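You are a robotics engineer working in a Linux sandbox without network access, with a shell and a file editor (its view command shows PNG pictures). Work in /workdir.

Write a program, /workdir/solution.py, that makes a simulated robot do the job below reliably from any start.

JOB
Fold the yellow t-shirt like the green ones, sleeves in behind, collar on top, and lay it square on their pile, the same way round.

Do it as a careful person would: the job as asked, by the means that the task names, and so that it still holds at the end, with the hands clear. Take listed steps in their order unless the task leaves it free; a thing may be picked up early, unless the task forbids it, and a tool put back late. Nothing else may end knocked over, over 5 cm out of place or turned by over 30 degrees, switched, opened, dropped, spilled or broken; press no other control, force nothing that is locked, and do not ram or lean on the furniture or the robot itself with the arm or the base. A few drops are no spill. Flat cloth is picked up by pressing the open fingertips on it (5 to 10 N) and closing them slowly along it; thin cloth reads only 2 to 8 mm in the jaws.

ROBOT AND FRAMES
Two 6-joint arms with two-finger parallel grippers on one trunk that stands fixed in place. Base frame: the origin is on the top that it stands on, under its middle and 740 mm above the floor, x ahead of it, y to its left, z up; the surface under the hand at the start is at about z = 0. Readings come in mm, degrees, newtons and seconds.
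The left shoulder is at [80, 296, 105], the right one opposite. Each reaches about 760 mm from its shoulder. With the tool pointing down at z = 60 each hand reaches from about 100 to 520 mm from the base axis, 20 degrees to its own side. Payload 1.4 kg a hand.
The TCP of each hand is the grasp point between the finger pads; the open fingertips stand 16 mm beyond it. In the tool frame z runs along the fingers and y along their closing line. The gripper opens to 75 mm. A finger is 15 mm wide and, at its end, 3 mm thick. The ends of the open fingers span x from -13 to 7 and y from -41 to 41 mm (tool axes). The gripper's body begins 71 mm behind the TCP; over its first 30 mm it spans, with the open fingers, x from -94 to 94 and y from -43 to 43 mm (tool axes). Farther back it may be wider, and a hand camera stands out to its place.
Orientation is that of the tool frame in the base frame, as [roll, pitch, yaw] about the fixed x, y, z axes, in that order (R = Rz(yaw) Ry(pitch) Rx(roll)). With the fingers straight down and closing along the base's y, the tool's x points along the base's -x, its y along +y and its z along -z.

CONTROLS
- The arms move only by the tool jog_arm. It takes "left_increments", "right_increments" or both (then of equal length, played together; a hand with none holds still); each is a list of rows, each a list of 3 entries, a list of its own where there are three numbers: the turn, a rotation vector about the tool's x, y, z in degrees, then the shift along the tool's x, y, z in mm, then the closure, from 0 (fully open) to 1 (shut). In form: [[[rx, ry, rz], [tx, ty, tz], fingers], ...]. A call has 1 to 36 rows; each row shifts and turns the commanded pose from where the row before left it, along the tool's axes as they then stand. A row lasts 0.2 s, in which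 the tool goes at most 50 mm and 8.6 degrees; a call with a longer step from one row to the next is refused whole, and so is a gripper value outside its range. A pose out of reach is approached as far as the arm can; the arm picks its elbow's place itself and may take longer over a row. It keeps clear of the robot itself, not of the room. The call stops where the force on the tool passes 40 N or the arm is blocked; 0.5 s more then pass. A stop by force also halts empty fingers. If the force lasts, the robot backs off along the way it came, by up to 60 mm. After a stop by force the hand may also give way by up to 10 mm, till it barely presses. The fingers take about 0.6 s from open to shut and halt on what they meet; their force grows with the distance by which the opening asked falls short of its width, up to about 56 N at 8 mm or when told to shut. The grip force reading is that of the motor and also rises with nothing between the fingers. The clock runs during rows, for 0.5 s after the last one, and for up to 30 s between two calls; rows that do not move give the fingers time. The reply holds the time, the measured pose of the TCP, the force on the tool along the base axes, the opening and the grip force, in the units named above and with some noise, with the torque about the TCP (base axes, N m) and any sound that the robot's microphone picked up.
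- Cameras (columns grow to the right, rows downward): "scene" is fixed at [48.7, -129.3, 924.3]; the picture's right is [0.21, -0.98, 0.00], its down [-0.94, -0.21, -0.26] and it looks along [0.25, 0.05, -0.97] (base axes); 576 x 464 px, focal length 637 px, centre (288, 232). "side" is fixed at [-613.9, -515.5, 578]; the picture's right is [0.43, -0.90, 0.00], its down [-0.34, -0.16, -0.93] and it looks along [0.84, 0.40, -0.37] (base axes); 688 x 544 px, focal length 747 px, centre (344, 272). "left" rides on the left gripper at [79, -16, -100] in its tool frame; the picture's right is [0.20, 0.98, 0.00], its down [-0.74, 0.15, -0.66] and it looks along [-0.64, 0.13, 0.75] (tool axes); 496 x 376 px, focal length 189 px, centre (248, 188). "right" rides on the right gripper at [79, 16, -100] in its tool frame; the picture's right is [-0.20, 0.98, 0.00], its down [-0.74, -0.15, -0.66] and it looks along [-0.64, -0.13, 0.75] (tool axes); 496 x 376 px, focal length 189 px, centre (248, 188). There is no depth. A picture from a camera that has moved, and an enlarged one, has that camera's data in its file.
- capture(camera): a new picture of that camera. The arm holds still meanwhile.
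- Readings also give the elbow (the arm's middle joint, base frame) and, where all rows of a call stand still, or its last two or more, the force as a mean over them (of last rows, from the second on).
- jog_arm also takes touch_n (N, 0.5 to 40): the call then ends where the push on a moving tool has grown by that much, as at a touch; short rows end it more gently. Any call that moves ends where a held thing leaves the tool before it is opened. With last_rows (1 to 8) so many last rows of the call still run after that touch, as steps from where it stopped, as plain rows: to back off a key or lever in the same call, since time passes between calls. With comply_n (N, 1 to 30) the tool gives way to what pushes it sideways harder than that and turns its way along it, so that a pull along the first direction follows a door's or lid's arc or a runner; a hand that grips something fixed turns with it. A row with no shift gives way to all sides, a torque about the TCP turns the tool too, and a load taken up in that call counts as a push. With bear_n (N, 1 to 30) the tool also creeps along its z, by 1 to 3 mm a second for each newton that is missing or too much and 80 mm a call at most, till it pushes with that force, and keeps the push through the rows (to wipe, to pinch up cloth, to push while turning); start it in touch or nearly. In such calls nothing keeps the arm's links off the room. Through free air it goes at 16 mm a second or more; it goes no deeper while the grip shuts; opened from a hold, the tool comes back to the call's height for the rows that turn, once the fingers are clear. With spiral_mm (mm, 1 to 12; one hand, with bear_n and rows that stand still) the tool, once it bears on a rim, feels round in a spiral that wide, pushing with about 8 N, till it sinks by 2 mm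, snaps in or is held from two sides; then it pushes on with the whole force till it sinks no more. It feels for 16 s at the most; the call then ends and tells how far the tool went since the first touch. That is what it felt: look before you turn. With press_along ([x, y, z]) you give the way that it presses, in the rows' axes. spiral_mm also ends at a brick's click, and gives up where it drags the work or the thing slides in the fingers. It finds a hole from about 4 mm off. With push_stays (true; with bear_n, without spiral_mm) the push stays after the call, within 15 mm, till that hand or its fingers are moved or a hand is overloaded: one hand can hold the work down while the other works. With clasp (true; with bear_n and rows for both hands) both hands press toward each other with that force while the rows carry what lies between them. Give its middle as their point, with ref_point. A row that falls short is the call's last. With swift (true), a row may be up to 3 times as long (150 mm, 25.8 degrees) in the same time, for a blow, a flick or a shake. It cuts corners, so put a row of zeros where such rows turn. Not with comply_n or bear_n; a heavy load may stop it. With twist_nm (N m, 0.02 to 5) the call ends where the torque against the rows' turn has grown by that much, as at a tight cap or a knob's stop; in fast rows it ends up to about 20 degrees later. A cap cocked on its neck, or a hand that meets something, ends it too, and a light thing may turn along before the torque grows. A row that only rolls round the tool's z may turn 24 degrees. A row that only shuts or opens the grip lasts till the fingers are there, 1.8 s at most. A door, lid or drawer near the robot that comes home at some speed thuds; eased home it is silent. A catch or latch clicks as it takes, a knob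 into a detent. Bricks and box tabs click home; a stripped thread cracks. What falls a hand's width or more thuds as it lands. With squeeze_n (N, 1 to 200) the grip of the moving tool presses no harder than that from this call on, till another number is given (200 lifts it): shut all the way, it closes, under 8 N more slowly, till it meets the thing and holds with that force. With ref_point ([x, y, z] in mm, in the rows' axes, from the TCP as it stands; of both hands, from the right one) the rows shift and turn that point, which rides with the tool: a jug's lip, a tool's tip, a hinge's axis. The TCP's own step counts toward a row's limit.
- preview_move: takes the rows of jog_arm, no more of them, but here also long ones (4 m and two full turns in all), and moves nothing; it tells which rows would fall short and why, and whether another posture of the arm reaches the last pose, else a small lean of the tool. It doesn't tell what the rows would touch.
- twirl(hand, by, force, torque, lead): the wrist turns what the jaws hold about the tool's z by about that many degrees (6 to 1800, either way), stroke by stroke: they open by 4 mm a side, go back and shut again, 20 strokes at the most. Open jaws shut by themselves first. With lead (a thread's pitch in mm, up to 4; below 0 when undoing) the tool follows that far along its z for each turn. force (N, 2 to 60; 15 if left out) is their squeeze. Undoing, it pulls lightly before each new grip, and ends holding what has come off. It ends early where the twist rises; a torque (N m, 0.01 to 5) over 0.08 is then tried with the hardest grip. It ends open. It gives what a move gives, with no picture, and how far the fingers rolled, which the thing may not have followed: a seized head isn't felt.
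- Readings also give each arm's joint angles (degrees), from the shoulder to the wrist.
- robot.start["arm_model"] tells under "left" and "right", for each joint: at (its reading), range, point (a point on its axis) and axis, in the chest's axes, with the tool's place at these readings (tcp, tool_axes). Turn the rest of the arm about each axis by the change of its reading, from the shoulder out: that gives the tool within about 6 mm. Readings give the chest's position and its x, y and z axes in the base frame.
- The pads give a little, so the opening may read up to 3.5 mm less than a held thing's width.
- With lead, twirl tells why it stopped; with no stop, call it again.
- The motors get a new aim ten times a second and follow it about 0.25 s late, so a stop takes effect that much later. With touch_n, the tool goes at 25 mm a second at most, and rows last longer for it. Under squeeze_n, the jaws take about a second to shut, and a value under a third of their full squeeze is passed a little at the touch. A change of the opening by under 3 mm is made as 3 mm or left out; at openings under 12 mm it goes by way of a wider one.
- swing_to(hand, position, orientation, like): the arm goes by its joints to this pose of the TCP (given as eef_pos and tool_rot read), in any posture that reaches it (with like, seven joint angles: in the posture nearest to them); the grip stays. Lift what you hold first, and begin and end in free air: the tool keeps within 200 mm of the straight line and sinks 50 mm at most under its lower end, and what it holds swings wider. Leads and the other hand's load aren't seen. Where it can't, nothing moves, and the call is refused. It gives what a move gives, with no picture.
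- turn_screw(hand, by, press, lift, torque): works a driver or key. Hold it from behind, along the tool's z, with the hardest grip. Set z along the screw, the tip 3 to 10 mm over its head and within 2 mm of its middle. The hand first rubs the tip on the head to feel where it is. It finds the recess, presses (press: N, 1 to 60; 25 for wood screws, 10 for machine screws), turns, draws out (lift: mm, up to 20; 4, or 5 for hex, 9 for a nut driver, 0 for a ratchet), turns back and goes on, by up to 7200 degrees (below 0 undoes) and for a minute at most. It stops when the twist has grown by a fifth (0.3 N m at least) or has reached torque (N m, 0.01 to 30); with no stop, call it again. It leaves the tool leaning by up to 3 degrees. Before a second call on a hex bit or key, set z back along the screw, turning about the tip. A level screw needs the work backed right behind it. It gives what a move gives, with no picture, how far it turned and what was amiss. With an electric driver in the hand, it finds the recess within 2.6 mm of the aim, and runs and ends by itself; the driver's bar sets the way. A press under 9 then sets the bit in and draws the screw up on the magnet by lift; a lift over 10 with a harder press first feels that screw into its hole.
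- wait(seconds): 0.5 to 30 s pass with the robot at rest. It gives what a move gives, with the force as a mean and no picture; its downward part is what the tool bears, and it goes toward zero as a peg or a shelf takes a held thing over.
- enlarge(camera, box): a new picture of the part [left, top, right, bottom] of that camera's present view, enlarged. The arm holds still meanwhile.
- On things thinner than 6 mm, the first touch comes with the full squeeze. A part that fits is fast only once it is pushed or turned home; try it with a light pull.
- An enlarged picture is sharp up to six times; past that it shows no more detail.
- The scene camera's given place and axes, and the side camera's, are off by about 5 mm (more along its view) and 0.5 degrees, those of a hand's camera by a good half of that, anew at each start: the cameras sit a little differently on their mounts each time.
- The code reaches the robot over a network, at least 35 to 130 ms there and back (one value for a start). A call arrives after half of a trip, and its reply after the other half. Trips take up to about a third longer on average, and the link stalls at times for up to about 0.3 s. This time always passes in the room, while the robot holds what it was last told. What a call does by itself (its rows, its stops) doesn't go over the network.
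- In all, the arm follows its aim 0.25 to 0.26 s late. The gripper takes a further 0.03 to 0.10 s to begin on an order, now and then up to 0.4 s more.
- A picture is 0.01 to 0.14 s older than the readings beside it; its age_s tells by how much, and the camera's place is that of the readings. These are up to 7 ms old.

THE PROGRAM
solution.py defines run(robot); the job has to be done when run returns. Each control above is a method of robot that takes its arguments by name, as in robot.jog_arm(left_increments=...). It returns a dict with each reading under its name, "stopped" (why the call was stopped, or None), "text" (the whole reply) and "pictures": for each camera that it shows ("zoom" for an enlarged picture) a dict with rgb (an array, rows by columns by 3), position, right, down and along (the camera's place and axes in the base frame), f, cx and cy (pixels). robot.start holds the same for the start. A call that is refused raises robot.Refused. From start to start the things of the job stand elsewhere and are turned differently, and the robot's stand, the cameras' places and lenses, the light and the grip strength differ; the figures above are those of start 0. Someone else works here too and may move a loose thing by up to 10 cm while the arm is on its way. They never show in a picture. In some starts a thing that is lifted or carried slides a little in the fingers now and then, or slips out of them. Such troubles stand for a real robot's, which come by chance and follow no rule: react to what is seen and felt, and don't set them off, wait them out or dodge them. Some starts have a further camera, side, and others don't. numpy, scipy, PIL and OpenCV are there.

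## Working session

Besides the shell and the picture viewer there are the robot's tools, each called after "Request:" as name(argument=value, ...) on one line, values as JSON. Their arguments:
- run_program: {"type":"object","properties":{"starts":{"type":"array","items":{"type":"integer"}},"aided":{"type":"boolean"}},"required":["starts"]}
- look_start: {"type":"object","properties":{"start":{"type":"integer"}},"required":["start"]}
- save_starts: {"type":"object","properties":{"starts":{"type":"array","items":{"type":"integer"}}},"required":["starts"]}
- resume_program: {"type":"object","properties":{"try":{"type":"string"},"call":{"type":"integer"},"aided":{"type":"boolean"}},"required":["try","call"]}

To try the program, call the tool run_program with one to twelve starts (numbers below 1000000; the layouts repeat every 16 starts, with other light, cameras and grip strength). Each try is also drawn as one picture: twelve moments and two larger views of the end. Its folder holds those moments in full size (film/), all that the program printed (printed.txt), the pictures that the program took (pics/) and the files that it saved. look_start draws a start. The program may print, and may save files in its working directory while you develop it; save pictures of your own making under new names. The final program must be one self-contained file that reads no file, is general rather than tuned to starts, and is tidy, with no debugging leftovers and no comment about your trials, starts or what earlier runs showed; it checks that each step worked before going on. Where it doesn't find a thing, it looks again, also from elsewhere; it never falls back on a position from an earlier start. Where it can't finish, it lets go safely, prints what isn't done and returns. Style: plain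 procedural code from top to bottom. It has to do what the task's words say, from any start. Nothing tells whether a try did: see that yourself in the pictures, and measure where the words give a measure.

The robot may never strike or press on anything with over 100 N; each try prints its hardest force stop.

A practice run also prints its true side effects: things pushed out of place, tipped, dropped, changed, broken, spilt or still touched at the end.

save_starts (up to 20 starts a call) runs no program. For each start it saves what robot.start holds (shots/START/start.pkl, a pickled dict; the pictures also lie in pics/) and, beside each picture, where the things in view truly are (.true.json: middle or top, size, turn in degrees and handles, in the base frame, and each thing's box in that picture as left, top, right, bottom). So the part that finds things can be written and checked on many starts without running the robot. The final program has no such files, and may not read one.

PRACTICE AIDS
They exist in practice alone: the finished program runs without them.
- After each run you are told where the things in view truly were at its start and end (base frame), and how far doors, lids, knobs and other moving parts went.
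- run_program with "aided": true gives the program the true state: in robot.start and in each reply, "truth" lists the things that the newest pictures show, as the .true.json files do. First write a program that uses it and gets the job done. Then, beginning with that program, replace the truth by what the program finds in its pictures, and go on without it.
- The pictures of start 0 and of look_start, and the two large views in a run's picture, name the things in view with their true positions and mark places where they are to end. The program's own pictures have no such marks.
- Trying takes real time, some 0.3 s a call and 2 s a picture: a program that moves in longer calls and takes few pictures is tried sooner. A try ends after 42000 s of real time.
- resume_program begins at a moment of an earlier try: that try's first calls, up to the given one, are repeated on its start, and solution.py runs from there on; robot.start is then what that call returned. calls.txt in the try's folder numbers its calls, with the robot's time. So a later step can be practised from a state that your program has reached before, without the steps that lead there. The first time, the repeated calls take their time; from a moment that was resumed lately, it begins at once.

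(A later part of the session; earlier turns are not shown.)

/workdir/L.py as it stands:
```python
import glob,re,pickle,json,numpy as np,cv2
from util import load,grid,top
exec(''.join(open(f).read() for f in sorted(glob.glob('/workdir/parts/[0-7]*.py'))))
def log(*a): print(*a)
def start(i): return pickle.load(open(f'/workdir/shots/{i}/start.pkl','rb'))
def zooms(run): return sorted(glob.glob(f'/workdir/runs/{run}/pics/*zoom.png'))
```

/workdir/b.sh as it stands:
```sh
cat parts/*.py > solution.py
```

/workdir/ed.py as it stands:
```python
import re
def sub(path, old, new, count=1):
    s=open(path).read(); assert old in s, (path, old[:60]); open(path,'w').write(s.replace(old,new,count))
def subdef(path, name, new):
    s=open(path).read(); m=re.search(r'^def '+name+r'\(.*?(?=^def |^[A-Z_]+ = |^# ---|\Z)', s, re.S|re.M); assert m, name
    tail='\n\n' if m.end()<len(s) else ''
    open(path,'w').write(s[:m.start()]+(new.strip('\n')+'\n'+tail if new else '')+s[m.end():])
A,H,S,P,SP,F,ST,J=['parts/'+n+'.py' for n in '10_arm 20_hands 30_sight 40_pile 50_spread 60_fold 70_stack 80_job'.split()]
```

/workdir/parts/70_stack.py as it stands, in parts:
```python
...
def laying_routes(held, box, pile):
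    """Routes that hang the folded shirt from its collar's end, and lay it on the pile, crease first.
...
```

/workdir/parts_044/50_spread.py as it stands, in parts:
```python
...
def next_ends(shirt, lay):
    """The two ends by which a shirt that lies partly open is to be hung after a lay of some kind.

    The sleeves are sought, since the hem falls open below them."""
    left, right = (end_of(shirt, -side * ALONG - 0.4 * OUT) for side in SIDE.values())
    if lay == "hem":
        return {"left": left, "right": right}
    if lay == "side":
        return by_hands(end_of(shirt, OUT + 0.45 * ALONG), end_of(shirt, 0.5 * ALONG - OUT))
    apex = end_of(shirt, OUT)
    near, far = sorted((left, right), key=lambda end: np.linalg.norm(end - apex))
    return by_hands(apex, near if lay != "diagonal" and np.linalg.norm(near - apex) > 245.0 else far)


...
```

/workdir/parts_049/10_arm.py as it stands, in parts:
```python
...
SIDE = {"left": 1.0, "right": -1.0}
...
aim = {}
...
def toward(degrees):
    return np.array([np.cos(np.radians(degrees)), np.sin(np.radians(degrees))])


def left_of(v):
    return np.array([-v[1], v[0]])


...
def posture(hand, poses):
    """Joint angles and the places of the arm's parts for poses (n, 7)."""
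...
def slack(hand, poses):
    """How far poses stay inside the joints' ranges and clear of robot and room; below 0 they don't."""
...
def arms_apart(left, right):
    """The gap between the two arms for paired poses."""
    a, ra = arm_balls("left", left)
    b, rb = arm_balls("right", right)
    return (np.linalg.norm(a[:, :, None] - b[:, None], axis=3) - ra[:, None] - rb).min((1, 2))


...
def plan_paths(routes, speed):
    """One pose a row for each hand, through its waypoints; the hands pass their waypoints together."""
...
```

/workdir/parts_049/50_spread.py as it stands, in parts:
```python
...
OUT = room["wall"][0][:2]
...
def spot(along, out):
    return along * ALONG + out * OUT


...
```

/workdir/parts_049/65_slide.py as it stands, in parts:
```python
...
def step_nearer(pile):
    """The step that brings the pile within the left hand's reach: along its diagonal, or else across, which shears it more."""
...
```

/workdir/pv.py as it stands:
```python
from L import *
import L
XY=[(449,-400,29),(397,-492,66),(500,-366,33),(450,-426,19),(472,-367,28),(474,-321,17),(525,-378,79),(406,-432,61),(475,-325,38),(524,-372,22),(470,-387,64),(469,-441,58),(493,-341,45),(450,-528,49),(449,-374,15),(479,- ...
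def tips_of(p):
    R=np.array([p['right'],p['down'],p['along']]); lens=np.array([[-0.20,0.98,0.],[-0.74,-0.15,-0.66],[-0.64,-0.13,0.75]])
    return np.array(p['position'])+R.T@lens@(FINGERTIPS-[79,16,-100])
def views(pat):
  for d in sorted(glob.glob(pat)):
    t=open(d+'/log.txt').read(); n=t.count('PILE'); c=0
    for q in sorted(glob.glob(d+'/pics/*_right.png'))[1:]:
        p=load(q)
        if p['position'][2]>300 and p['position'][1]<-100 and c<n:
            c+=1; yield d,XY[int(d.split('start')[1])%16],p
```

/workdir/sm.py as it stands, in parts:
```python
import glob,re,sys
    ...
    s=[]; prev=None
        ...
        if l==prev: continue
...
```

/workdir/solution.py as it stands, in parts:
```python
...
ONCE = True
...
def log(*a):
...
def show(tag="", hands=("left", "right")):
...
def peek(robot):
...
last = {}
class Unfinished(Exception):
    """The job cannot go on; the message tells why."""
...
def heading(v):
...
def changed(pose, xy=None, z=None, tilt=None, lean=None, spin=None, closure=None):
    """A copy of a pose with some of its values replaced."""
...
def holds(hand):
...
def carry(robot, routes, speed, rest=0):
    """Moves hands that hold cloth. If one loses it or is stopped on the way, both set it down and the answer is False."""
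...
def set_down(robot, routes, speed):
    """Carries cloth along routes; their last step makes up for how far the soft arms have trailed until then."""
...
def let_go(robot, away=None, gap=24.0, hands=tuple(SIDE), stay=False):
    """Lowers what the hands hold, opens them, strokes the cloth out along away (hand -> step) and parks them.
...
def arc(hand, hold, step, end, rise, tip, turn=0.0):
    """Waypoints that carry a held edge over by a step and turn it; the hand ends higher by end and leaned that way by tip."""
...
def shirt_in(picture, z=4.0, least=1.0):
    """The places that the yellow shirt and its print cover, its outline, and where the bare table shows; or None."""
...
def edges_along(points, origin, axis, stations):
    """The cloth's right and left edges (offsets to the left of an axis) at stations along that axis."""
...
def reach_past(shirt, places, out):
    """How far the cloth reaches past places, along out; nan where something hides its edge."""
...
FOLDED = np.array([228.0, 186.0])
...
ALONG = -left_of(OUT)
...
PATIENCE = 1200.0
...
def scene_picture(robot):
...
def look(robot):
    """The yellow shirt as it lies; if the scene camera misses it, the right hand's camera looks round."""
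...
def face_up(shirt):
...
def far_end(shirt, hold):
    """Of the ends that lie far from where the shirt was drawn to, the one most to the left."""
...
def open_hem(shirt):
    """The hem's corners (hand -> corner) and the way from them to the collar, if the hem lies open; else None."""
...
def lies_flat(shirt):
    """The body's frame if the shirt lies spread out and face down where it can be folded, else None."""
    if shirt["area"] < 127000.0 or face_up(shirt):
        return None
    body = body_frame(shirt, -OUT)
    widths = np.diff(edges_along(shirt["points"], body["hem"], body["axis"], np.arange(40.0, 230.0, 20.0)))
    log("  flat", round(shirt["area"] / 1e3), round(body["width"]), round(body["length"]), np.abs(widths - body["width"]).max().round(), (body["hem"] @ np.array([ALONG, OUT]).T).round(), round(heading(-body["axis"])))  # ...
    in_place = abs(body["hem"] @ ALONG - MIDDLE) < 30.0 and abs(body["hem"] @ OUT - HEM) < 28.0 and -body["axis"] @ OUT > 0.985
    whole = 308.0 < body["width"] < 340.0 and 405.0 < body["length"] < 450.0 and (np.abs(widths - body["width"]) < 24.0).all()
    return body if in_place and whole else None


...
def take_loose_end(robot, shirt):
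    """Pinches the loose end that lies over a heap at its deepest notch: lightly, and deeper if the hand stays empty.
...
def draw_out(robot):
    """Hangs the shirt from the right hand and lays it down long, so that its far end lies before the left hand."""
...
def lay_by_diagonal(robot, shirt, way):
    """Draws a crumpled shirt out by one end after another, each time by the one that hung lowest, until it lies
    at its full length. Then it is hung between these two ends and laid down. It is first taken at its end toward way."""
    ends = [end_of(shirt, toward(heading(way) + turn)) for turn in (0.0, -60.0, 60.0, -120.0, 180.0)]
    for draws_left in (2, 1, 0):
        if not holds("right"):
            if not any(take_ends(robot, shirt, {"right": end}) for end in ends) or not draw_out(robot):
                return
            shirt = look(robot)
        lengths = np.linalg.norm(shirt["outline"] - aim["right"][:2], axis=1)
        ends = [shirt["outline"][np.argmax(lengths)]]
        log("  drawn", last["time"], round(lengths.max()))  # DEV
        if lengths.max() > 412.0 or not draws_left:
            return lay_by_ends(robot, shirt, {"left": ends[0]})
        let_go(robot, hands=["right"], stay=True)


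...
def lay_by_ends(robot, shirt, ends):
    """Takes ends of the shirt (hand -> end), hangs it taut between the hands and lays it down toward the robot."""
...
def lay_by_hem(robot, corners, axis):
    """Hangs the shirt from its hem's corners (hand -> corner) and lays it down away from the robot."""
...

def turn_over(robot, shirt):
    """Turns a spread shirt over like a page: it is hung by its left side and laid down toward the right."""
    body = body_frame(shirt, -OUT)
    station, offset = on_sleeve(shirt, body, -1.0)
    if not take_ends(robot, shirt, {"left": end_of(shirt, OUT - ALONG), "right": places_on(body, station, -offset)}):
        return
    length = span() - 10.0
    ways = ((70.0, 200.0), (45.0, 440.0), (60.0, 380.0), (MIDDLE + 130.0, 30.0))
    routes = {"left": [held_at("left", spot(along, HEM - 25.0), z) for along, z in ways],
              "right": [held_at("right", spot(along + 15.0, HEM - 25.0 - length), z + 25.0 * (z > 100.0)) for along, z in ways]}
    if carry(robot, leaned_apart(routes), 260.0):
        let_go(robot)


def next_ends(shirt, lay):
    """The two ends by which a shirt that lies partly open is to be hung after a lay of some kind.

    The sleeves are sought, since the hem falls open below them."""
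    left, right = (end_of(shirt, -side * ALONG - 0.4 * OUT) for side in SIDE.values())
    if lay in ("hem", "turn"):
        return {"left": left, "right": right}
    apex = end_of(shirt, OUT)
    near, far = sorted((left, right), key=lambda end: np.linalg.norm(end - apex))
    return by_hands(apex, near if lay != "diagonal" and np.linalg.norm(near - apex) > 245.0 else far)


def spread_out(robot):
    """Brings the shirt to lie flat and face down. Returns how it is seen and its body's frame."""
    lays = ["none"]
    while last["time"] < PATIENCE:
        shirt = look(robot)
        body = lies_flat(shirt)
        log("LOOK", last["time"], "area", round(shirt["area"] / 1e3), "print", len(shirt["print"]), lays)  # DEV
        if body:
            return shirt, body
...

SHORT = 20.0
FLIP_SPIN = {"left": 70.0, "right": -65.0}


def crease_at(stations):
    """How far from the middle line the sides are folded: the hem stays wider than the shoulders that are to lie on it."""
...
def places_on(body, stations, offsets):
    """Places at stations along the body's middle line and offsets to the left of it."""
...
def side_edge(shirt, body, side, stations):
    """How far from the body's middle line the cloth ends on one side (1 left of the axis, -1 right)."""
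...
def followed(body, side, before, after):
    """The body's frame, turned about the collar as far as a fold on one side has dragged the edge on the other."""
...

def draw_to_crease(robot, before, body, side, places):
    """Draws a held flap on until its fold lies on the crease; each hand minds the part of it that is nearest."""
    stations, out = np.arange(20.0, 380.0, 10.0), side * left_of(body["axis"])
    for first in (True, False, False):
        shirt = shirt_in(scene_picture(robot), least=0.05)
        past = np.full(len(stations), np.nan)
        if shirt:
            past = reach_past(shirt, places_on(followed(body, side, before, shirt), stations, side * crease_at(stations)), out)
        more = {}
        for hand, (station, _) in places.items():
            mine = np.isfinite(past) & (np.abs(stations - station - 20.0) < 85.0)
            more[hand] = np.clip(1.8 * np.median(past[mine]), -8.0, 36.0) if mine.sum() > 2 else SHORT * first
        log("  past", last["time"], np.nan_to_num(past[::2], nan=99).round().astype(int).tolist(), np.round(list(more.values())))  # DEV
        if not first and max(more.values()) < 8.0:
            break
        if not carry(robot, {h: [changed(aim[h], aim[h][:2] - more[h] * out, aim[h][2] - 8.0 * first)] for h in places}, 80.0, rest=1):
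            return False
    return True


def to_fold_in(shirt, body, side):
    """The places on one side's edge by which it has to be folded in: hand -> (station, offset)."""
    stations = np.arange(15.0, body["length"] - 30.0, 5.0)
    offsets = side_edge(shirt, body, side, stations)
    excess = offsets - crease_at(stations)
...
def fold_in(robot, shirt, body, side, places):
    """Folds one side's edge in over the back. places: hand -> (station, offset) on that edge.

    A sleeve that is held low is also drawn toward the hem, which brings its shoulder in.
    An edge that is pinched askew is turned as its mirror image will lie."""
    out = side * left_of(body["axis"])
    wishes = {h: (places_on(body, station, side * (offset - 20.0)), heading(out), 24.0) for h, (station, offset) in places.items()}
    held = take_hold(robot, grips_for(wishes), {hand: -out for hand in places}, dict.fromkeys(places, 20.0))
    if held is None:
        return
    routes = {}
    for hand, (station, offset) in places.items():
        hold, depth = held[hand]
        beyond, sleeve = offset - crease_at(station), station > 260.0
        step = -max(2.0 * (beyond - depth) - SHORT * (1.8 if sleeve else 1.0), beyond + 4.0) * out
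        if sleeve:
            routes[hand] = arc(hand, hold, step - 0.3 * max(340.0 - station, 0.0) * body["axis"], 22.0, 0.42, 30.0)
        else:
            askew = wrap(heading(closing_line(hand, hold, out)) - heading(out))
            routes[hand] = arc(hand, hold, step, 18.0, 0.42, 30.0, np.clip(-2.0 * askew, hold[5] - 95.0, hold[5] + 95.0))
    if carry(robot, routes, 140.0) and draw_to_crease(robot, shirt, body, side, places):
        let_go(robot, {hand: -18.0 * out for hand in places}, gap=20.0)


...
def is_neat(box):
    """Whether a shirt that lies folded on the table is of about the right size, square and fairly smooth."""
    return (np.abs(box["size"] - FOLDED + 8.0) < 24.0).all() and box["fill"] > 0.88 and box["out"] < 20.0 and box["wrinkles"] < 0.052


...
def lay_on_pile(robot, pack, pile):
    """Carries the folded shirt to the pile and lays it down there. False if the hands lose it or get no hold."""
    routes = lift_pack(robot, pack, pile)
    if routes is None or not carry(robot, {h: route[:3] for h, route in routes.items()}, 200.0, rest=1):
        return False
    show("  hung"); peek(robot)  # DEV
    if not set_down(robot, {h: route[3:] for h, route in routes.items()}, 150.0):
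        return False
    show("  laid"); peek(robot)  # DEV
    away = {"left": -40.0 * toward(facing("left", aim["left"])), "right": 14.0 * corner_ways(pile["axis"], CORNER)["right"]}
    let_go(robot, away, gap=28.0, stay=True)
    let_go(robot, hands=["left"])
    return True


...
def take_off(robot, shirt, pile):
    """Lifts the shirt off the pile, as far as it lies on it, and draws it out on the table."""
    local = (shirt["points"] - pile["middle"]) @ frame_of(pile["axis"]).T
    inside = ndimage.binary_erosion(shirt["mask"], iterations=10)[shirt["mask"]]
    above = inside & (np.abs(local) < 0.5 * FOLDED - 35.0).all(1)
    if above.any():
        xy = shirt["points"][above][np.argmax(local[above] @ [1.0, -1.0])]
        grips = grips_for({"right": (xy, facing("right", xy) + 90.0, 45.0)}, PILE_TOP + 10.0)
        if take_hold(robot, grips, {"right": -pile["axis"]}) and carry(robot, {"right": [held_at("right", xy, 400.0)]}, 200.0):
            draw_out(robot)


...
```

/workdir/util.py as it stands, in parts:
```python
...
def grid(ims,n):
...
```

```bash
cd /workdir; cat > tc.py <<'E'
from L import *
from pv import XY
import sys
box={'middle':spot(213,240),'axis':OUT,'size':np.array([220.,178])}
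held={'left':np.array([336,104,8,16,-7,-65,1.]),'right':np.array([390,35,9,14,17,-2,1.])}
aim.update(held)
for a in sys.argv[1:]:
    k=int(a.rstrip('n')); x,y,hd=XY[k]; p={'middle':np.array([x,y],float),'axis':toward(hd)}
    if a.endswith('n'): p['middle']=p['middle']+step_nearer(p)
    r=laying_routes(held,box,p); q=plan_paths(r,200.); print(a,p['middle'].round(),hd,'arms',arms_apart(q['left'],q['right']).min().round(),[slack(h,q[h]).min().round(1) for h in SIDE],len(q['left']))
    for h in SIDE:
        o=[]
        for pose,slant in zip(r[h][5:],(0,0,25,60,80)):
            down, inward = -np.array([*toward(slant)[1] * p['axis'], toward(slant)[0]]), np.array([*-SIDE[h] * left_of(p['axis']), 0.0])
            front=np.array([*-toward(slant)[0]*p['axis'],toward(slant)[1]])
            c=posture(h,pose)[2]['camera'][0]-pose[:3]
            o.append(f"{pose[3:6].round().astype(int).tolist()} cam {np.round([c@down,c@inward,c@front]).astype(int).tolist()}".replace(', ',','))
        print('   ',h[0],' | '.join(o))
E
python tc.py 0 5 6n 7n 10n 15
```

```text
0 [ 449. -400.] 29 arms 32.0 [np.float64(5.9), np.float64(0.1)] 37
    l [88,8,6] cam [79,-119,3] | [84,8,6] cam [71,-124,3] | [76,0,-19] cam [53,-132,13] | [72,-8,-51] cam [54,-128,33] | [72,-8,-69] cam [71,-118,38]
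    r [36,48,-54] cam [7,7,143] | [36,52,-55] cam [15,-1,142] | [16,40,-64] cam [30,-27,137] | [12,28,-52] cam [80,-15,118] | [12,16,-48] cam [101,1,101]
5 [ 474. -321.] 17 arms 32.0 [np.float64(7.8), np.float64(0.6)] 34
    l [72,-8,9] cam [44,-136,5] | [72,-8,9] cam [44,-136,5] | [68,-8,-13] cam [46,-130,38] | [64,-12,-43] cam [70,-112,54] | [64,-12,-59] cam [93,-97,49]
    r [40,48,-48] cam [12,-51,133] | [32,48,-56] cam [3,-63,128] | [20,44,-50] cam [33,-65,123] | [12,28,-34] cam [69,-36,120] | [16,16,-28] cam [104,-8,98]
6n [ 479. -278.] 79 arms 32.0 [np.float64(4.4), np.float64(1.0)] 41
    l [96,4,-1] cam [93,-82,-70] | [92,12,0] cam [86,-95,-63] | [72,36,-31] cam [43,-136,-4] | [48,40,-81] cam [57,-115,62] | [52,28,-94] cam [56,-112,68]
    r [44,56,-47] cam [30,73,119] | [40,56,-51] cam [26,68,123] | [24,48,-71] cam [55,31,128] | [12,28,-77] cam [83,13,115] | [8,12,-76] cam [91,14,109]
7n [ 396. -353.] 61 arms 31.0 [np.float64(2.1), np.float64(0.5)] 41
    l [96,8,1] cam [94,-95,-52] | [88,4,0] cam [78,-100,-65] | [76,24,-26] cam [44,-136,-11] | [52,32,-73] cam [57,-115,64] | [56,20,-87] cam [57,-113,66]
    r [48,56,-43] cam [34,72,119] | [36,52,-54] cam [14,67,125] | [16,44,-76] cam [41,15,136] | [4,28,-76] cam [78,-6,119] | [0,16,-71] cam [92,-6,109]
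10n [ 458. -318.] 64 arms 32.0 [np.float64(0.4), np.float64(0.3)] 39
    l [92,4,1] cam [86,-98,-58] | [88,12,1] cam [78,-109,-48] | [72,32,-28] cam [50,-133,13] | [56,28,-69] cam [54,-119,59] | [56,20,-85] cam [63,-111,65]
    r [44,56,-47] cam [30,56,128] | [40,56,-52] cam [26,51,131] | [20,44,-71] cam [44,14,135] | [8,28,-72] cam [81,-2,118] | [8,16,-68] cam [98,6,104]
15 [ 479. -364.] 50 arms 32.0 [np.float64(4.7), np.float64(1.1)] 39
    l [100,0,2] cam [101,-94,-36] | [96,8,4] cam [94,-104,-26] | [76,20,-23] cam [56,-131,14] | [60,16,-61] cam [56,-118,58] | [56,8,-77] cam [64,-108,68]
    r [44,56,-48] cam [30,36,135] | [40,56,-52] cam [26,31,137] | [20,44,-67] cam [44,0,136] | [12,28,-64] cam [83,-2,116] | [16,16,-60] cam [106,14,95]
```

```bash
cd /workdir; cp -r parts parts_050; python - <<'E'
from ed import *
subdef(F,"draw_to_crease",'''def draw_to_crease(robot, before, body, side, places):
    """Draws a held flap on until its fold lies on the crease; each hand minds the part of it that is nearest.

    A shoulder that stays out is brought in by drawing the sleeve toward the hem."""
    stations, out = np.arange(20.0, 380.0, 10.0), side * left_of(body["axis"])
    for first in (True, False, False):
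        shirt = shirt_in(scene_picture(robot), least=0.05)
        past = np.full(len(stations), np.nan)
        if shirt:
            past = reach_past(shirt, places_on(followed(body, side, before, shirt), stations, side * crease_at(stations)), out)
        more = {hand: np.array([SHORT * first, 0.0]) for hand in places}
        for hand, (station, _) in places.items():
            mine = past[np.isfinite(past) & (np.abs(stations - station - 20.0) < 85.0)]
            if len(mine) > 2:
                shoulder = mine[-3:].mean() - max(np.median(mine), 0.0) - 3.0 if station > SLEEVE else 0.0
                more[hand] = np.clip([1.8 * np.median(mine), 2.5 * shoulder], [-8.0, 0.0], [36.0, 22.0])
        log("  past", last["time"], np.nan_to_num(past[::2], nan=99).round().astype(int).tolist(), np.round(list(more.values())).tolist())  # DEV
        if not first and np.max(list(more.values())) < 8.0:
            break
        routes = {h: [changed(aim[h], aim[h][:2] - more[h] @ [out, body["axis"]], aim[h][2] - 8.0 * first)] for h in places}
        if not carry(robot, routes, 80.0, rest=1):
            return False
    return True
''')
sub(F,"SHORT = 20.0\n","SHORT = 20.0\nSLEEVE = 260.0\n")
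sub(F,"station > 260.0","station > SLEEVE")
sub(F,'''            routes[hand] = arc(hand, hold, step - 0.3 * max(340.0 - station, 0.0) * body["axis"], 22.0, 0.42, 30.0)''',
'''            height = 22.0 if side_edge(shirt, body, -side, [station])[0] > 130.0 else 44.0
            routes[hand] = arc(hand, hold, step - 0.3 * max(340.0 - station, 0.0) * body["axis"], height, 0.42, 30.0)''')
sub(F,'''    A sleeve that is held low is also drawn toward the hem, which brings its shoulder in.
''','''    A sleeve that is held low is also drawn toward the hem, which brings its shoulder in; the second keeps above the first.
''')
sub(F,'(np.abs(box["size"] - FOLDED + 8.0) < 24.0).all()','(np.abs(box["size"] - FOLDED + [8.0, 11.0]) < [20.0, 21.0]).all()')
sub(SP,'''    in_place = abs(''','''    sleeves = np.nanmax(np.abs(edges_along(shirt["points"], body["hem"], body["axis"], np.arange(250.0, 360.0, 10.0))), axis=0)
    log("  sleeves", (sleeves - 0.5 * body["width"]).round())  # DEV
    in_place = abs(''')
sub(SP,"return body if in_place and whole else None","return body if in_place and whole and (sleeves > 0.5 * body[\"width\"] + 15.0).all() else None")
sub(SP,"lengths.max() > 412.0","lengths.max() > 424.0")
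s=open(SP).read(); i=s.index("def turn_over"); j=s.index("def next_ends"); open(SP,'w').write(s[:i]+s[j:])
sub(SP,'if lay in ("hem", "turn"):','if lay == "hem":')
subdef(SP,"spread_out",'''def first_way(shirt, lay):
    """Toward where the end lies by which a shirt is first drawn out, after a lay of some kind.

    It comes to lie face down if the right hand ends up at its right side; each draw changes the side."""
    if lay == "hem":
        return (-ALONG if face_up(shirt) else ALONG) - 0.4 * OUT
    return {"none": -ALONG, "diagonal": OUT}.get(lay, ALONG)


def spread_out(robot):
    """Brings the shirt to lie flat and face down. Returns how it is seen and its body's frame."""
    lays = ["none"]
    while last["time"] < PATIENCE:
        shirt = look(robot)
        body = lies_flat(shirt)
        log("LOOK", last["time"], "area", round(shirt["area"] / 1e3), "print", len(shirt["print"]), lays)  # DEV
        if body:
            return shirt, body
        if ONCE and last["time"] > 110: raise Unfinished("dev")  # DEV
        stuck = lays.count("hem") > 3 or lays[-1] == "hem" and face_up(shirt) and shirt["area"] > 100000.0
        hem = None if holds("right") or stuck or lays[-2:] == ["hem", "hem"] else open_hem(shirt)
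        if hem:
            lays.append("hem")
            lay_by_hem(robot, *hem)
        elif len(lays) > 1 and not stuck and lays.count("ends") < (5 if shirt["area"] > 90000.0 else 2) and shirt["area"] > 60000.0:
            lay_by_ends(robot, shirt, next_ends(shirt, lays[-1]))
            lays.append("ends")
        elif shirt["area"] < 34000.0 and len(lays) < 3 and not face_up(shirt) and not holds("right") and take_loose_end(robot, shirt):
            lays.append("diagonal")
            if draw_out(robot):
                shirt = look(robot)
                lay_by_ends(robot, shirt, {"left": far_end(shirt, aim["right"][:2])})
        else:
            lay_by_diagonal(robot, shirt, first_way(shirt, lays[-1]))
            lays = ["none", "drawn", "diagonal"]
        let_go(robot)
    raise Unfinished("the t-shirt would not spread out flat")
''')
sub(ST,"local[above] @ [1.0, -1.0]","local[above] @ [1.0, 1.0]")
sub(ST,'''    if not set_down(robot, {h: route[3:] for h, route in routes.items()}, 150.0):''','''    if heading(pile["axis"]) > 70:  # DEV
        for k in (3, 4): carry(robot, {h: route[k:k + 1] for h, route in routes.items()}, 150.0); show("  step"); peek(robot)  # DEV
        routes = {h: r[2:] for h, r in routes.items()}  # DEV
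    if not set_down(robot, {h: route[3:] for h, route in routes.items()}, 150.0):''')
E
sh b.sh; grep -n "turn_over\|on_sleeve" solution.py; python -c "import solution"
```

```text
1153:def on_sleeve(shirt, body, side):
1204:        return {"left": near_hem(shirt, body, side, 0.9 * droop), "right": on_sleeve(shirt, body, side)}
```

Request:
run_program(starts=[246,262,278,294,240,242,244,249], aided=true)

```text
start 246: the program ran to its end; ended at 111 s after 50 calls; force stops 0; side effects: none; picture: runs/051_start246/film.png
truly, at the start (base frame, mm): yellow stamped t-shirt middle [228.0, -173.0, 30.0], its own corners (two of the hem, then the upper outer ends) [[195.0, -189.0, 2.0], [161.0, -141.0, 2.0], [174.0, -181.0, 23.0], [252.0, -148.0, 2.0]], the middle of its top edge [207.0, -104.0, 2.0], 21% lying open; folded green t-shirt middle [525.0, -378.0, 31.0], turned -11.0 degrees; folded green t-shirt middle [524.0, -370.0, 10.0], turned -14.0 degrees
truly, at the end (base frame, mm): yellow stamped t-shirt middle [300.0, 7.0, 7.0], its own corners (two of the hem, then the upper outer ends) [[343.0, 240.0, 15.0], [551.0, 61.0, 12.0], [331.0, -174.0, 1.0], [141.0, 35.0, 1.0]], the middle of its top edge [180.0, -123.0, 7.0], 83% lying open; folded green t-shirt middle [525.0, -378.0, 31.0], turned -11.0 degrees; folded green t-shirt middle [524.0, -370.0, 10.0], turned -14.0 degrees
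Not done: dev

start 262: the program ran to its end; ended at 194 s after 131 calls; force stops 0; side effects: fair pile was pushed out of place; picture: runs/051_start262/film.png
truly, at the start (base frame, mm): yellow stamped t-shirt middle [228.0, -173.0, 30.0], its own corners (two of the hem, then the upper outer ends) [[195.0, -189.0, 2.0], [161.0, -141.0, 2.0], [174.0, -181.0, 23.0], [252.0, -148.0, 2.0]], the middle of its top edge [207.0, -104.0, 2.0], 21% lying open; folded green t-shirt middle [525.0, -378.0, 31.0], turned -11.0 degrees; folded green t-shirt middle [524.0, -370.0, 10.0], turned -14.0 degrees
truly, at the end (base frame, mm): yellow stamped t-shirt middle [477.0, -300.0, 61.0], its own corners (two of the hem, then the upper outer ends) [[470.0, -226.0, 43.0], [404.0, -316.0, 43.0], [565.0, -366.0, 32.0], [504.0, -299.0, 43.0]], the middle of its top edge [524.0, -215.0, 43.0], 27% lying open; folded green t-shirt middle [488.0, -280.0, 10.0], turned -12.0 degrees; folded green t-shirt middle [483.0, -265.0, 31.0], turned -12.0 degrees
DEV the t-shirt is not the same way round as the others
The t-shirt lies folded on the pile.

start 278: the program ran to its end; ended at 120 s after 58 calls; force stops 0; side effects: none; picture: runs/051_start278/film.png
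truly, at the start (base frame, mm): yellow stamped t-shirt middle [228.0, -173.0, 30.0], its own corners (two of the hem, then the upper outer ends) [[195.0, -189.0, 2.0], [161.0, -141.0, 2.0], [174.0, -181.0, 23.0], [252.0, -148.0, 2.0]], the middle of its top edge [207.0, -104.0, 2.0], 21% lying open; folded green t-shirt middle [525.0, -378.0, 31.0], turned -11.0 degrees; folded green t-shirt middle [524.0, -370.0, 10.0], turned -14.0 degrees
truly, at the end (base frame, mm): yellow stamped t-shirt middle [293.0, 7.0, 5.0], its own corners (two of the hem, then the upper outer ends) [[334.0, 279.0, 2.0], [549.0, 70.0, 15.0], [296.0, -145.0, 12.0], [98.0, 61.0, 1.0]], the middle of its top edge [176.0, -138.0, 2.0], 89% lying open; folded green t-shirt middle [525.0, -378.0, 31.0], turned -11.0 degrees; folded green t-shirt middle [524.0, -370.0, 10.0], turned -14.0 degrees
Not done: dev

start 294: the program ran to its end; ended at 212 s after 144 calls; force stops 0; side effects: fair pile was pushed out of place; picture: runs/051_start294/film.png
truly, at the start (base frame, mm): yellow stamped t-shirt middle [228.0, -173.0, 30.0], its own corners (two of the hem, then the upper outer ends) [[195.0, -189.0, 2.0], [161.0, -141.0, 2.0], [174.0, -181.0, 23.0], [252.0, -148.0, 2.0]], the middle of its top edge [207.0, -104.0, 2.0], 21% lying open; folded green t-shirt middle [525.0, -378.0, 31.0], turned -11.0 degrees; folded green t-shirt middle [524.0, -370.0, 10.0], turned -14.0 degrees
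truly, at the end (base frame, mm): yellow stamped t-shirt middle [455.0, -290.0, 63.0], its own corners (two of the hem, then the upper outer ends) [[496.0, -205.0, 46.0], [369.0, -303.0, 2.0], [487.0, -364.0, 44.0], [461.0, -279.0, 62.0]], the middle of its top edge [498.0, -215.0, 47.0], 23% lying open; folded green t-shirt middle [488.0, -276.0, 10.0], turned -15.0 degrees; folded green t-shirt middle [484.0, -262.0, 31.0], turned -15.0 degrees
DEV the t-shirt is not the same way round as the others
The t-shirt lies folded on the pile.

start 240: the program ran to its end; ended at 170 s after 101 calls; force stops 0; side effects: none; picture: runs/051_start240/film.png
truly, at the start (base frame, mm): yellow stamped t-shirt middle [228.0, -173.0, 30.0], its own corners (two of the hem, then the upper outer ends) [[195.0, -189.0, 2.0], [161.0, -141.0, 2.0], [174.0, -181.0, 23.0], [252.0, -148.0, 2.0]], the middle of its top edge [207.0, -104.0, 2.0], 21% lying open; folded green t-shirt middle [449.0, -400.0, 31.0], turned -61.0 degrees; folded green t-shirt middle [455.0, -392.0, 10.0], turned -63.0 degrees
truly, at the end (base frame, mm): yellow stamped t-shirt middle [448.0, -411.0, 56.0], its own corners (two of the hem, then the upper outer ends) [[515.0, -345.0, 49.0], [539.0, -400.0, 50.0], [483.0, -464.0, 52.0], [432.0, -348.0, 59.0]], the middle of its top edge [556.0, -361.0, 43.0], 28% lying open; folded green t-shirt middle [449.0, -400.0, 31.0], turned -61.0 degrees; folded green t-shirt middle [455.0, -392.0, 10.0], turned -63.0 degrees
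The t-shirt lies folded on the pile.

start 242: the program ran to its end; ended at 182 s after 87 calls; force stops 0; side effects: none; picture: runs/051_start242/film.png
truly, at the start (base frame, mm): yellow stamped t-shirt middle [228.0, -173.0, 30.0], its own corners (two of the hem, then the upper outer ends) [[195.0, -189.0, 2.0], [161.0, -141.0, 2.0], [174.0, -181.0, 23.0], [252.0, -148.0, 2.0]], the middle of its top edge [207.0, -104.0, 2.0], 21% lying open; folded green t-shirt middle [500.0, -366.0, 31.0], turned -57.0 degrees; folded green t-shirt middle [508.0, -360.0, 10.0], turned -60.0 degrees
truly, at the end (base frame, mm): yellow stamped t-shirt middle [315.0, -31.0, 10.0], its own corners (two of the hem, then the upper outer ends) [[255.0, 188.0, 2.0], [185.0, 121.0, 4.0], [400.0, -76.0, 36.0], [468.0, -18.0, 5.0]], the middle of its top edge [354.0, -227.0, 3.0], 62% lying open; folded green t-shirt middle [500.0, -366.0, 31.0], turned -57.0 degrees; folded green t-shirt middle [508.0, -360.0, 10.0], turned -60.0 degrees
Not done: dev

start 244: the program ran to its end; ended at 123 s after 62 calls; force stops 0; side effects: none; picture: runs/051_start244/film.png
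truly, at the start (base frame, mm): yellow stamped t-shirt middle [228.0, -173.0, 30.0], its own corners (two of the hem, then the upper outer ends) [[195.0, -189.0, 2.0], [161.0, -141.0, 2.0], [174.0, -181.0, 23.0], [252.0, -148.0, 2.0]], the middle of its top edge [207.0, -104.0, 2.0], 21% lying open; folded green t-shirt middle [472.0, -367.0, 31.0], turned -62.0 degrees; folded green t-shirt middle [478.0, -359.0, 10.0], turned -64.0 degrees
truly, at the end (base frame, mm): yellow stamped t-shirt middle [314.0, -7.0, 8.0], its own corners (two of the hem, then the upper outer ends) [[343.0, 244.0, 12.0], [556.0, 34.0, 2.0], [389.0, -190.0, 10.0], [100.0, 80.0, 9.0]], the middle of its top edge [267.0, -89.0, 2.0], 75% lying open; folded green t-shirt middle [472.0, -367.0, 31.0], turned -62.0 degrees; folded green t-shirt middle [478.0, -359.0, 10.0], turned -64.0 degrees
Not done: dev

start 249: the program ran to its end; ended at 145 s after 71 calls; force stops 0; side effects: none; picture: runs/051_start249/film.png
truly, at the start (base frame, mm): yellow stamped t-shirt middle [228.0, -173.0, 30.0], its own corners (two of the hem, then the upper outer ends) [[195.0, -189.0, 2.0], [161.0, -141.0, 2.0], [174.0, -181.0, 23.0], [252.0, -148.0, 2.0]], the middle of its top edge [207.0, -104.0, 2.0], 21% lying open; folded green t-shirt middle [524.0, -372.0, 31.0], turned -68.0 degrees; folded green t-shirt middle [528.0, -362.0, 10.0], turned -71.0 degrees
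truly, at the end (base frame, mm): yellow stamped t-shirt middle [268.0, 39.0, 10.0], its own corners (two of the hem, then the upper outer ends) [[337.0, 139.0, 2.0], [116.0, 154.0, 6.0], [235.0, 212.0, 7.0], [370.0, -203.0, 9.0]], the middle of its top edge [414.0, 47.0, 2.0], 54% lying open; folded green t-shirt middle [524.0, -372.0, 31.0], turned -68.0 degrees
Not done: dev
```

```bash
cd /workdir; python sm.py 051 | cut -c1-260; grep "flat\|sleeves" runs/051_start{246,278,242,244,249}/log.txt | cut -c14-; python lk.py 051 10 246 278 242 244 249
```

```text
240 |31@2 d87@37 h132@57 B43,[224,184],0.98,7,20 lb-15 hung F[6,-11],-4,[225,200],[233,213],green,4,[39,-5] «166.5 None»
242 |31@3 d48@41 NO NO d94@72 h137U@92 d92@182
244 |30@3 d106@50 h120@71 h124@91 e112@123
246 |31@3 d107U@37 e107@70 h123@90 h125@111
249 |31@2 d57@19 d71@75 e53@94 d79@144
262 |30@3 d101@32 h136@52 B38,[220,181],0.98,10,24 ARMS lb-39 hung F[-12,-8],-10,[204,189],[227,202],green,20,[8,13] «191.0 is not the same way ro»
278 |30@3 d98@32 h135@52 h136@72 STOP e115@100 h134@120
294 |30@3 d99@32 h136@52 ARMS B34,[220,172],0.97,10,38 lb-10 hung F[-3,15],-22,[203,190],[228,221],green,31,[-4,17] «208.5 is not the same way ro»
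t278/log.txt:  flat 135 316 430 6.0 [231. 443.] 45
t278/log.txt:  sleeves [36. 14.]
t278/log.txt:  flat 136 320 428 9.0 [224. 434.] 46
t278/log.txt:  sleeves [43. 11.]
t278/log.txt:  flat 134 318 421 5.0 [198. 434.] 47
t278/log.txt:  sleeves [47. 12.]
```

View /workdir/v/a.png

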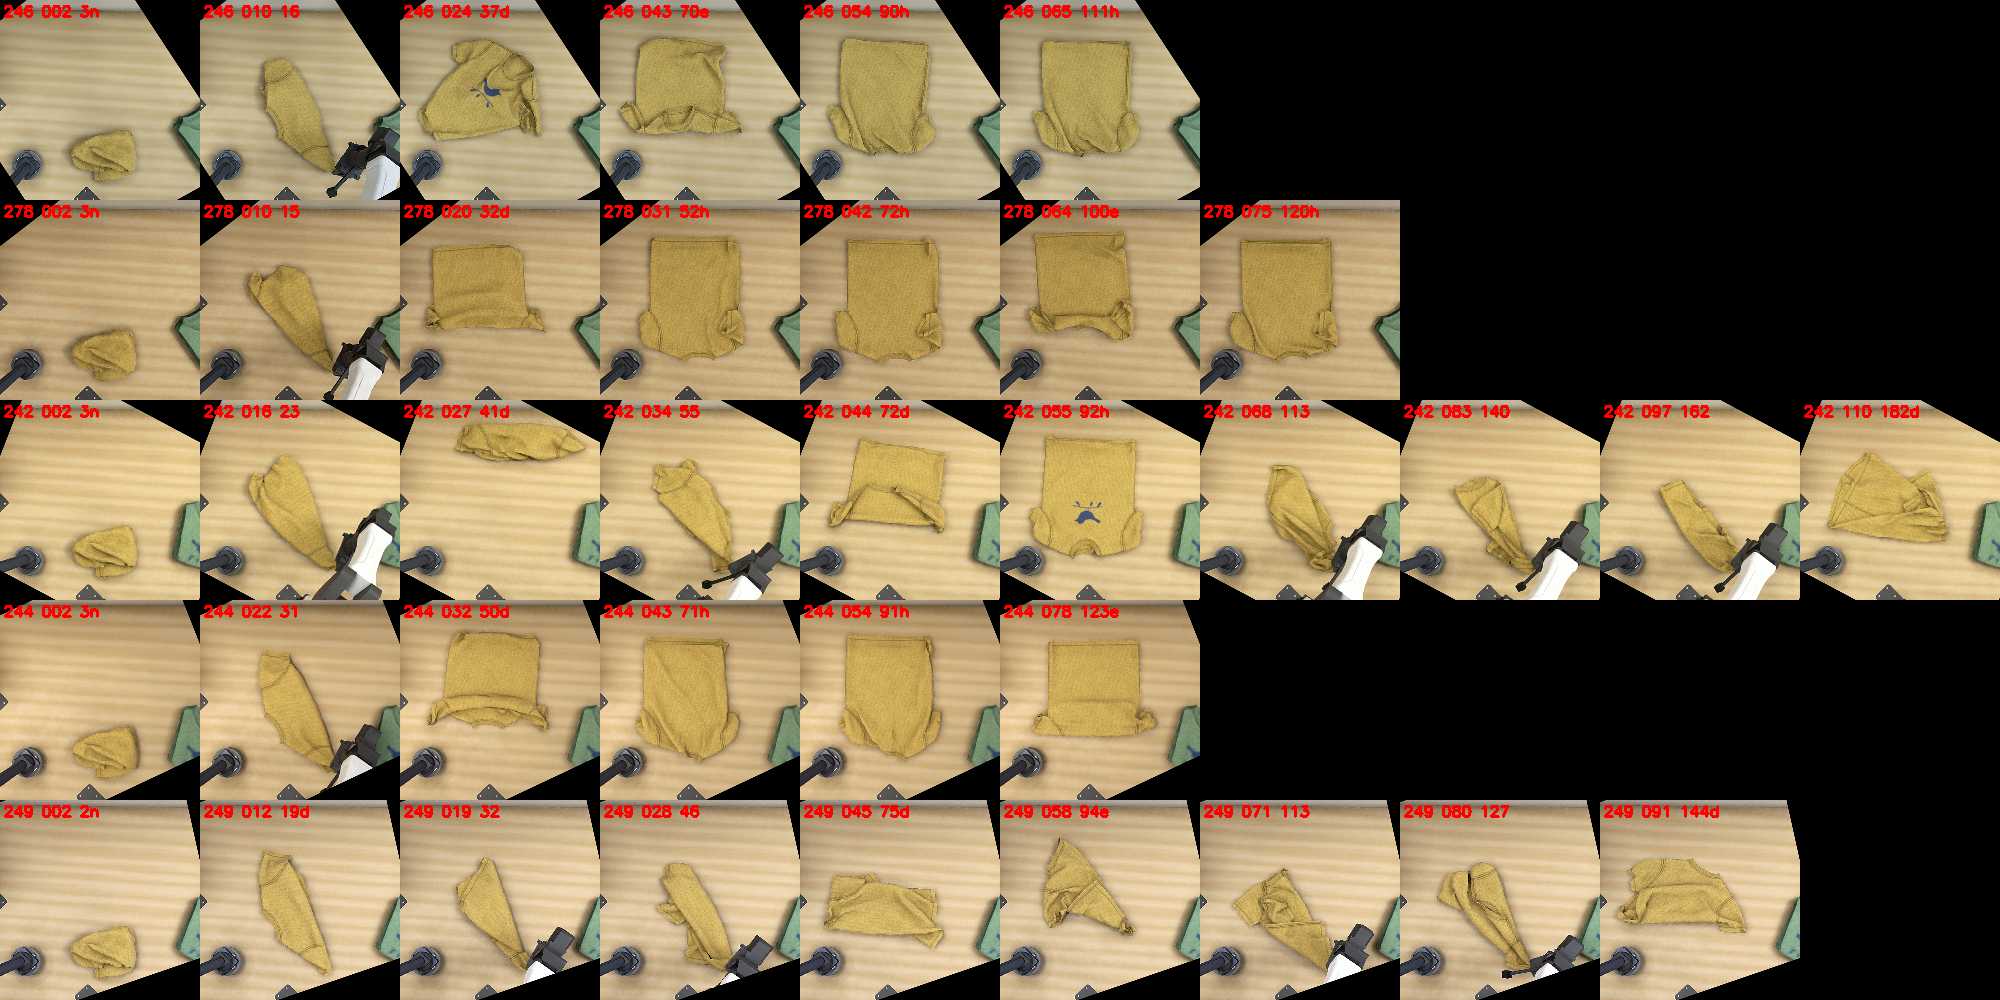

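```bash
cd /workdir; python - <<'E'
from pk import *
ims=[]
for k in ('262','294'):
    d=f'runs/051_start{k}'
    T=[float(l.split()[1]) for l in open(d+'/calls.txt') if 'capture' in l or 'enlarge' in l]
    P=list(zip(T,[f for f in sorted(glob.glob(d+'/pics/*.png')) if '/000_' not in f]))
    ts=[]
    for l in open(d+'/log.txt'):
        if l.startswith(('  hung','  step','  laid')): ts.append(float(l.split()[1])); print(l.strip())
    for cam in ('zoom','right','left'):
        row=[]
        for t in ts:
            c=[f for a,f in P if f.endswith(cam+'.png') and t-0.05<=a<t+1.5]
            if c: row.append(cv2.resize(cv2.imread(c[0]),(400,304)))
        if row:
            ims+=row
    print(os.popen(f"grep -A3 '  hung\|  step\|  laid' {d}/log.txt | grep truth | uniq").read())
cv2.imwrite('v/a.png',grid(ims,4))
E
```

```text
hung 172.6 l [405,-390,215,97,6,-8] e[3,4,10] gap 6.8 r [518,-416,207,35,51,-61] e[-1,-1,1] gap 4.0
step 173.8 l [400,-390,200,94,11,-7] e[-3,0,19] gap 6.8 r [520,-415,195,34,51,-63] e[0,-4,14] gap 4.0
step 175.5 l [418,-332,116,76,34,-32] e[0,-8,-25] gap 6.8 r [534,-341,149,22,45,-78] e[-1,4,8] gap 4.0
laid 178.9 l [442,-230,66,51,33,-100] e[-1,-2,-16] gap 6.8 r [553,-261,81,10,13,-85] e[-9,4,7] gap 4.0
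   truth [[[438,-376,207],[413,-339,59],[528,-390,69],[483,-387,144]],[479,-354,207],0.12,261,[[371,-403,71],[484,-457,83],[570,-390,195],[406,-335,67]]]
   truth [[[438,-376,207],[411,-339,58],[526,-392,69],[482,-386,144]],[478,-353,207],0.12,261,[[371,-405,71],[483,-458,84],[569,-389,196],[404,-335,65]]]
   truth [[[436,-373,189],[416,-346,44],[536,-396,58],[482,-384,127]],[478,-350,192],0.12,244,[[375,-404,63],[488,-457,71],[570,-390,185],[409,-340,51]]]
   truth [[[437,-373,187],[413,-347,44],[535,-396,57],[484,-384,125]],[478,-350,189],0.12,242,[[375,-404,60],[489,-456,70],[570,-390,185],[406,-342,51]]]
   truth [[[461,-311,94],[404,-341,43],[563,-372,38],[498,-370,60]],[504,-286,91],0.19,170,[[382,-424,20],[553,-419,41],[587,-315,149],[432,-285,150]]]
   truth [[[461,-310,94],[403,-341,43],[563,-372,38],[498,-370,59]],[505,-286,91],0.2,170,[[382,-424,20],[553,-419,41],[587,-316,149],[432,-284,150]]]
   truth [[[469,-224,43],[404,-315,43],[568,-367,36],[504,-299,43]],[523,-216,43],0.26,98,[[374,-347,59],[526,-399,48],[602,-236,69],[439,-166,60]]]
   truth [[[469,-224,43],[404,-315,43],[568,-367,36],[504,-299,43]],[523,-215,43],0.26,98,[[374,-347,59],[526,-399,48],[602,-236,69],[439,-166,60]]]

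hung 190.4 l [389,-379,222,93,17,-7] e[-2,3,10] gap 4.6 r [501,-407,202,39,55,-59] e[-1,1,-2] gap 2.3
step 191.5 l [390,-378,210,91,17,-7] e[-2,0,23] gap 4.6 r [499,-403,189,37,55,-61] e[-3,0,9] gap 2.3
step 193.3 l [408,-322,121,71,34,-35] e[-2,-11,-24] gap 4.6 r [522,-334,146,19,41,-81] e[1,5,7] gap 2.1
laid 196.7 l [439,-213,68,50,30,-98] e[-4,-2,-14] gap 4.6 r [541,-254,88,9,17,-82] e[0,5,15] gap 2.1
   truth [[[426,-350,218],[348,-312,16],[489,-365,44],[432,-395,143]],[433,-342,209],0.13,265,[[348,-396,71],[492,-421,150],[527,-351,132],[344,-305,23]]]
   truth [[[425,-350,218],[348,-312,16],[489,-365,44],[432,-394,143]],[433,-341,209],0.13,265,[[348,-395,70],[492,-420,150],[527,-351,132],[344,-306,23]]]
   truth [[[426,-350,207],[351,-309,13],[489,-364,42],[431,-394,131]],[434,-341,197],0.13,254,[[348,-389,59],[489,-422,138],[528,-351,119],[347,-303,20]]]
   truth [[[426,-350,207],[351,-309,13],[489,-364,42],[431,-393,131]],[434,-341,197],0.13,254,[[348,-388,59],[490,-422,138],[528,-351,118],[347,-303,20]]]
   truth [[[455,-285,95],[363,-309,2],[488,-364,42],[441,-367,75]],[466,-281,90],0.18,159,[[362,-415,30],[555,-350,59],[506,-273,70],[341,-320,12]]]
   truth [[[456,-285,95],[363,-309,2],[488,-364,42],[441,-367,75]],[465,-280,90],0.18,159,[[362,-415,30],[555,-350,59],[505,-273,70],[341,-320,12]]]
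   truth [[[496,-205,46],[369,-303,2],[487,-364,46],[460,-278,64]],[497,-215,47],0.22,97,[[339,-331,26],[522,-364,56],[569,-283,59],[440,-153,80]]]
   truth [[[496,-205,46],[369,-303,2],[487,-364,46],[460,-278,64]],[497,-215,47],0.22,97,[[339,-331,26],[523,-364,56],[569,-283,58],[439,-153,80]]]
   truth [[[496,-205,46],[369,-303,2],[487,-364,44],[461,-279,62]],[498,-215,47],0.23,98,[[339,-331,25],[522,-365,54],[569,-273,60],[449,-145,62]]]
<stdin>:17: SyntaxWarning: invalid escape sequence '\|'
```

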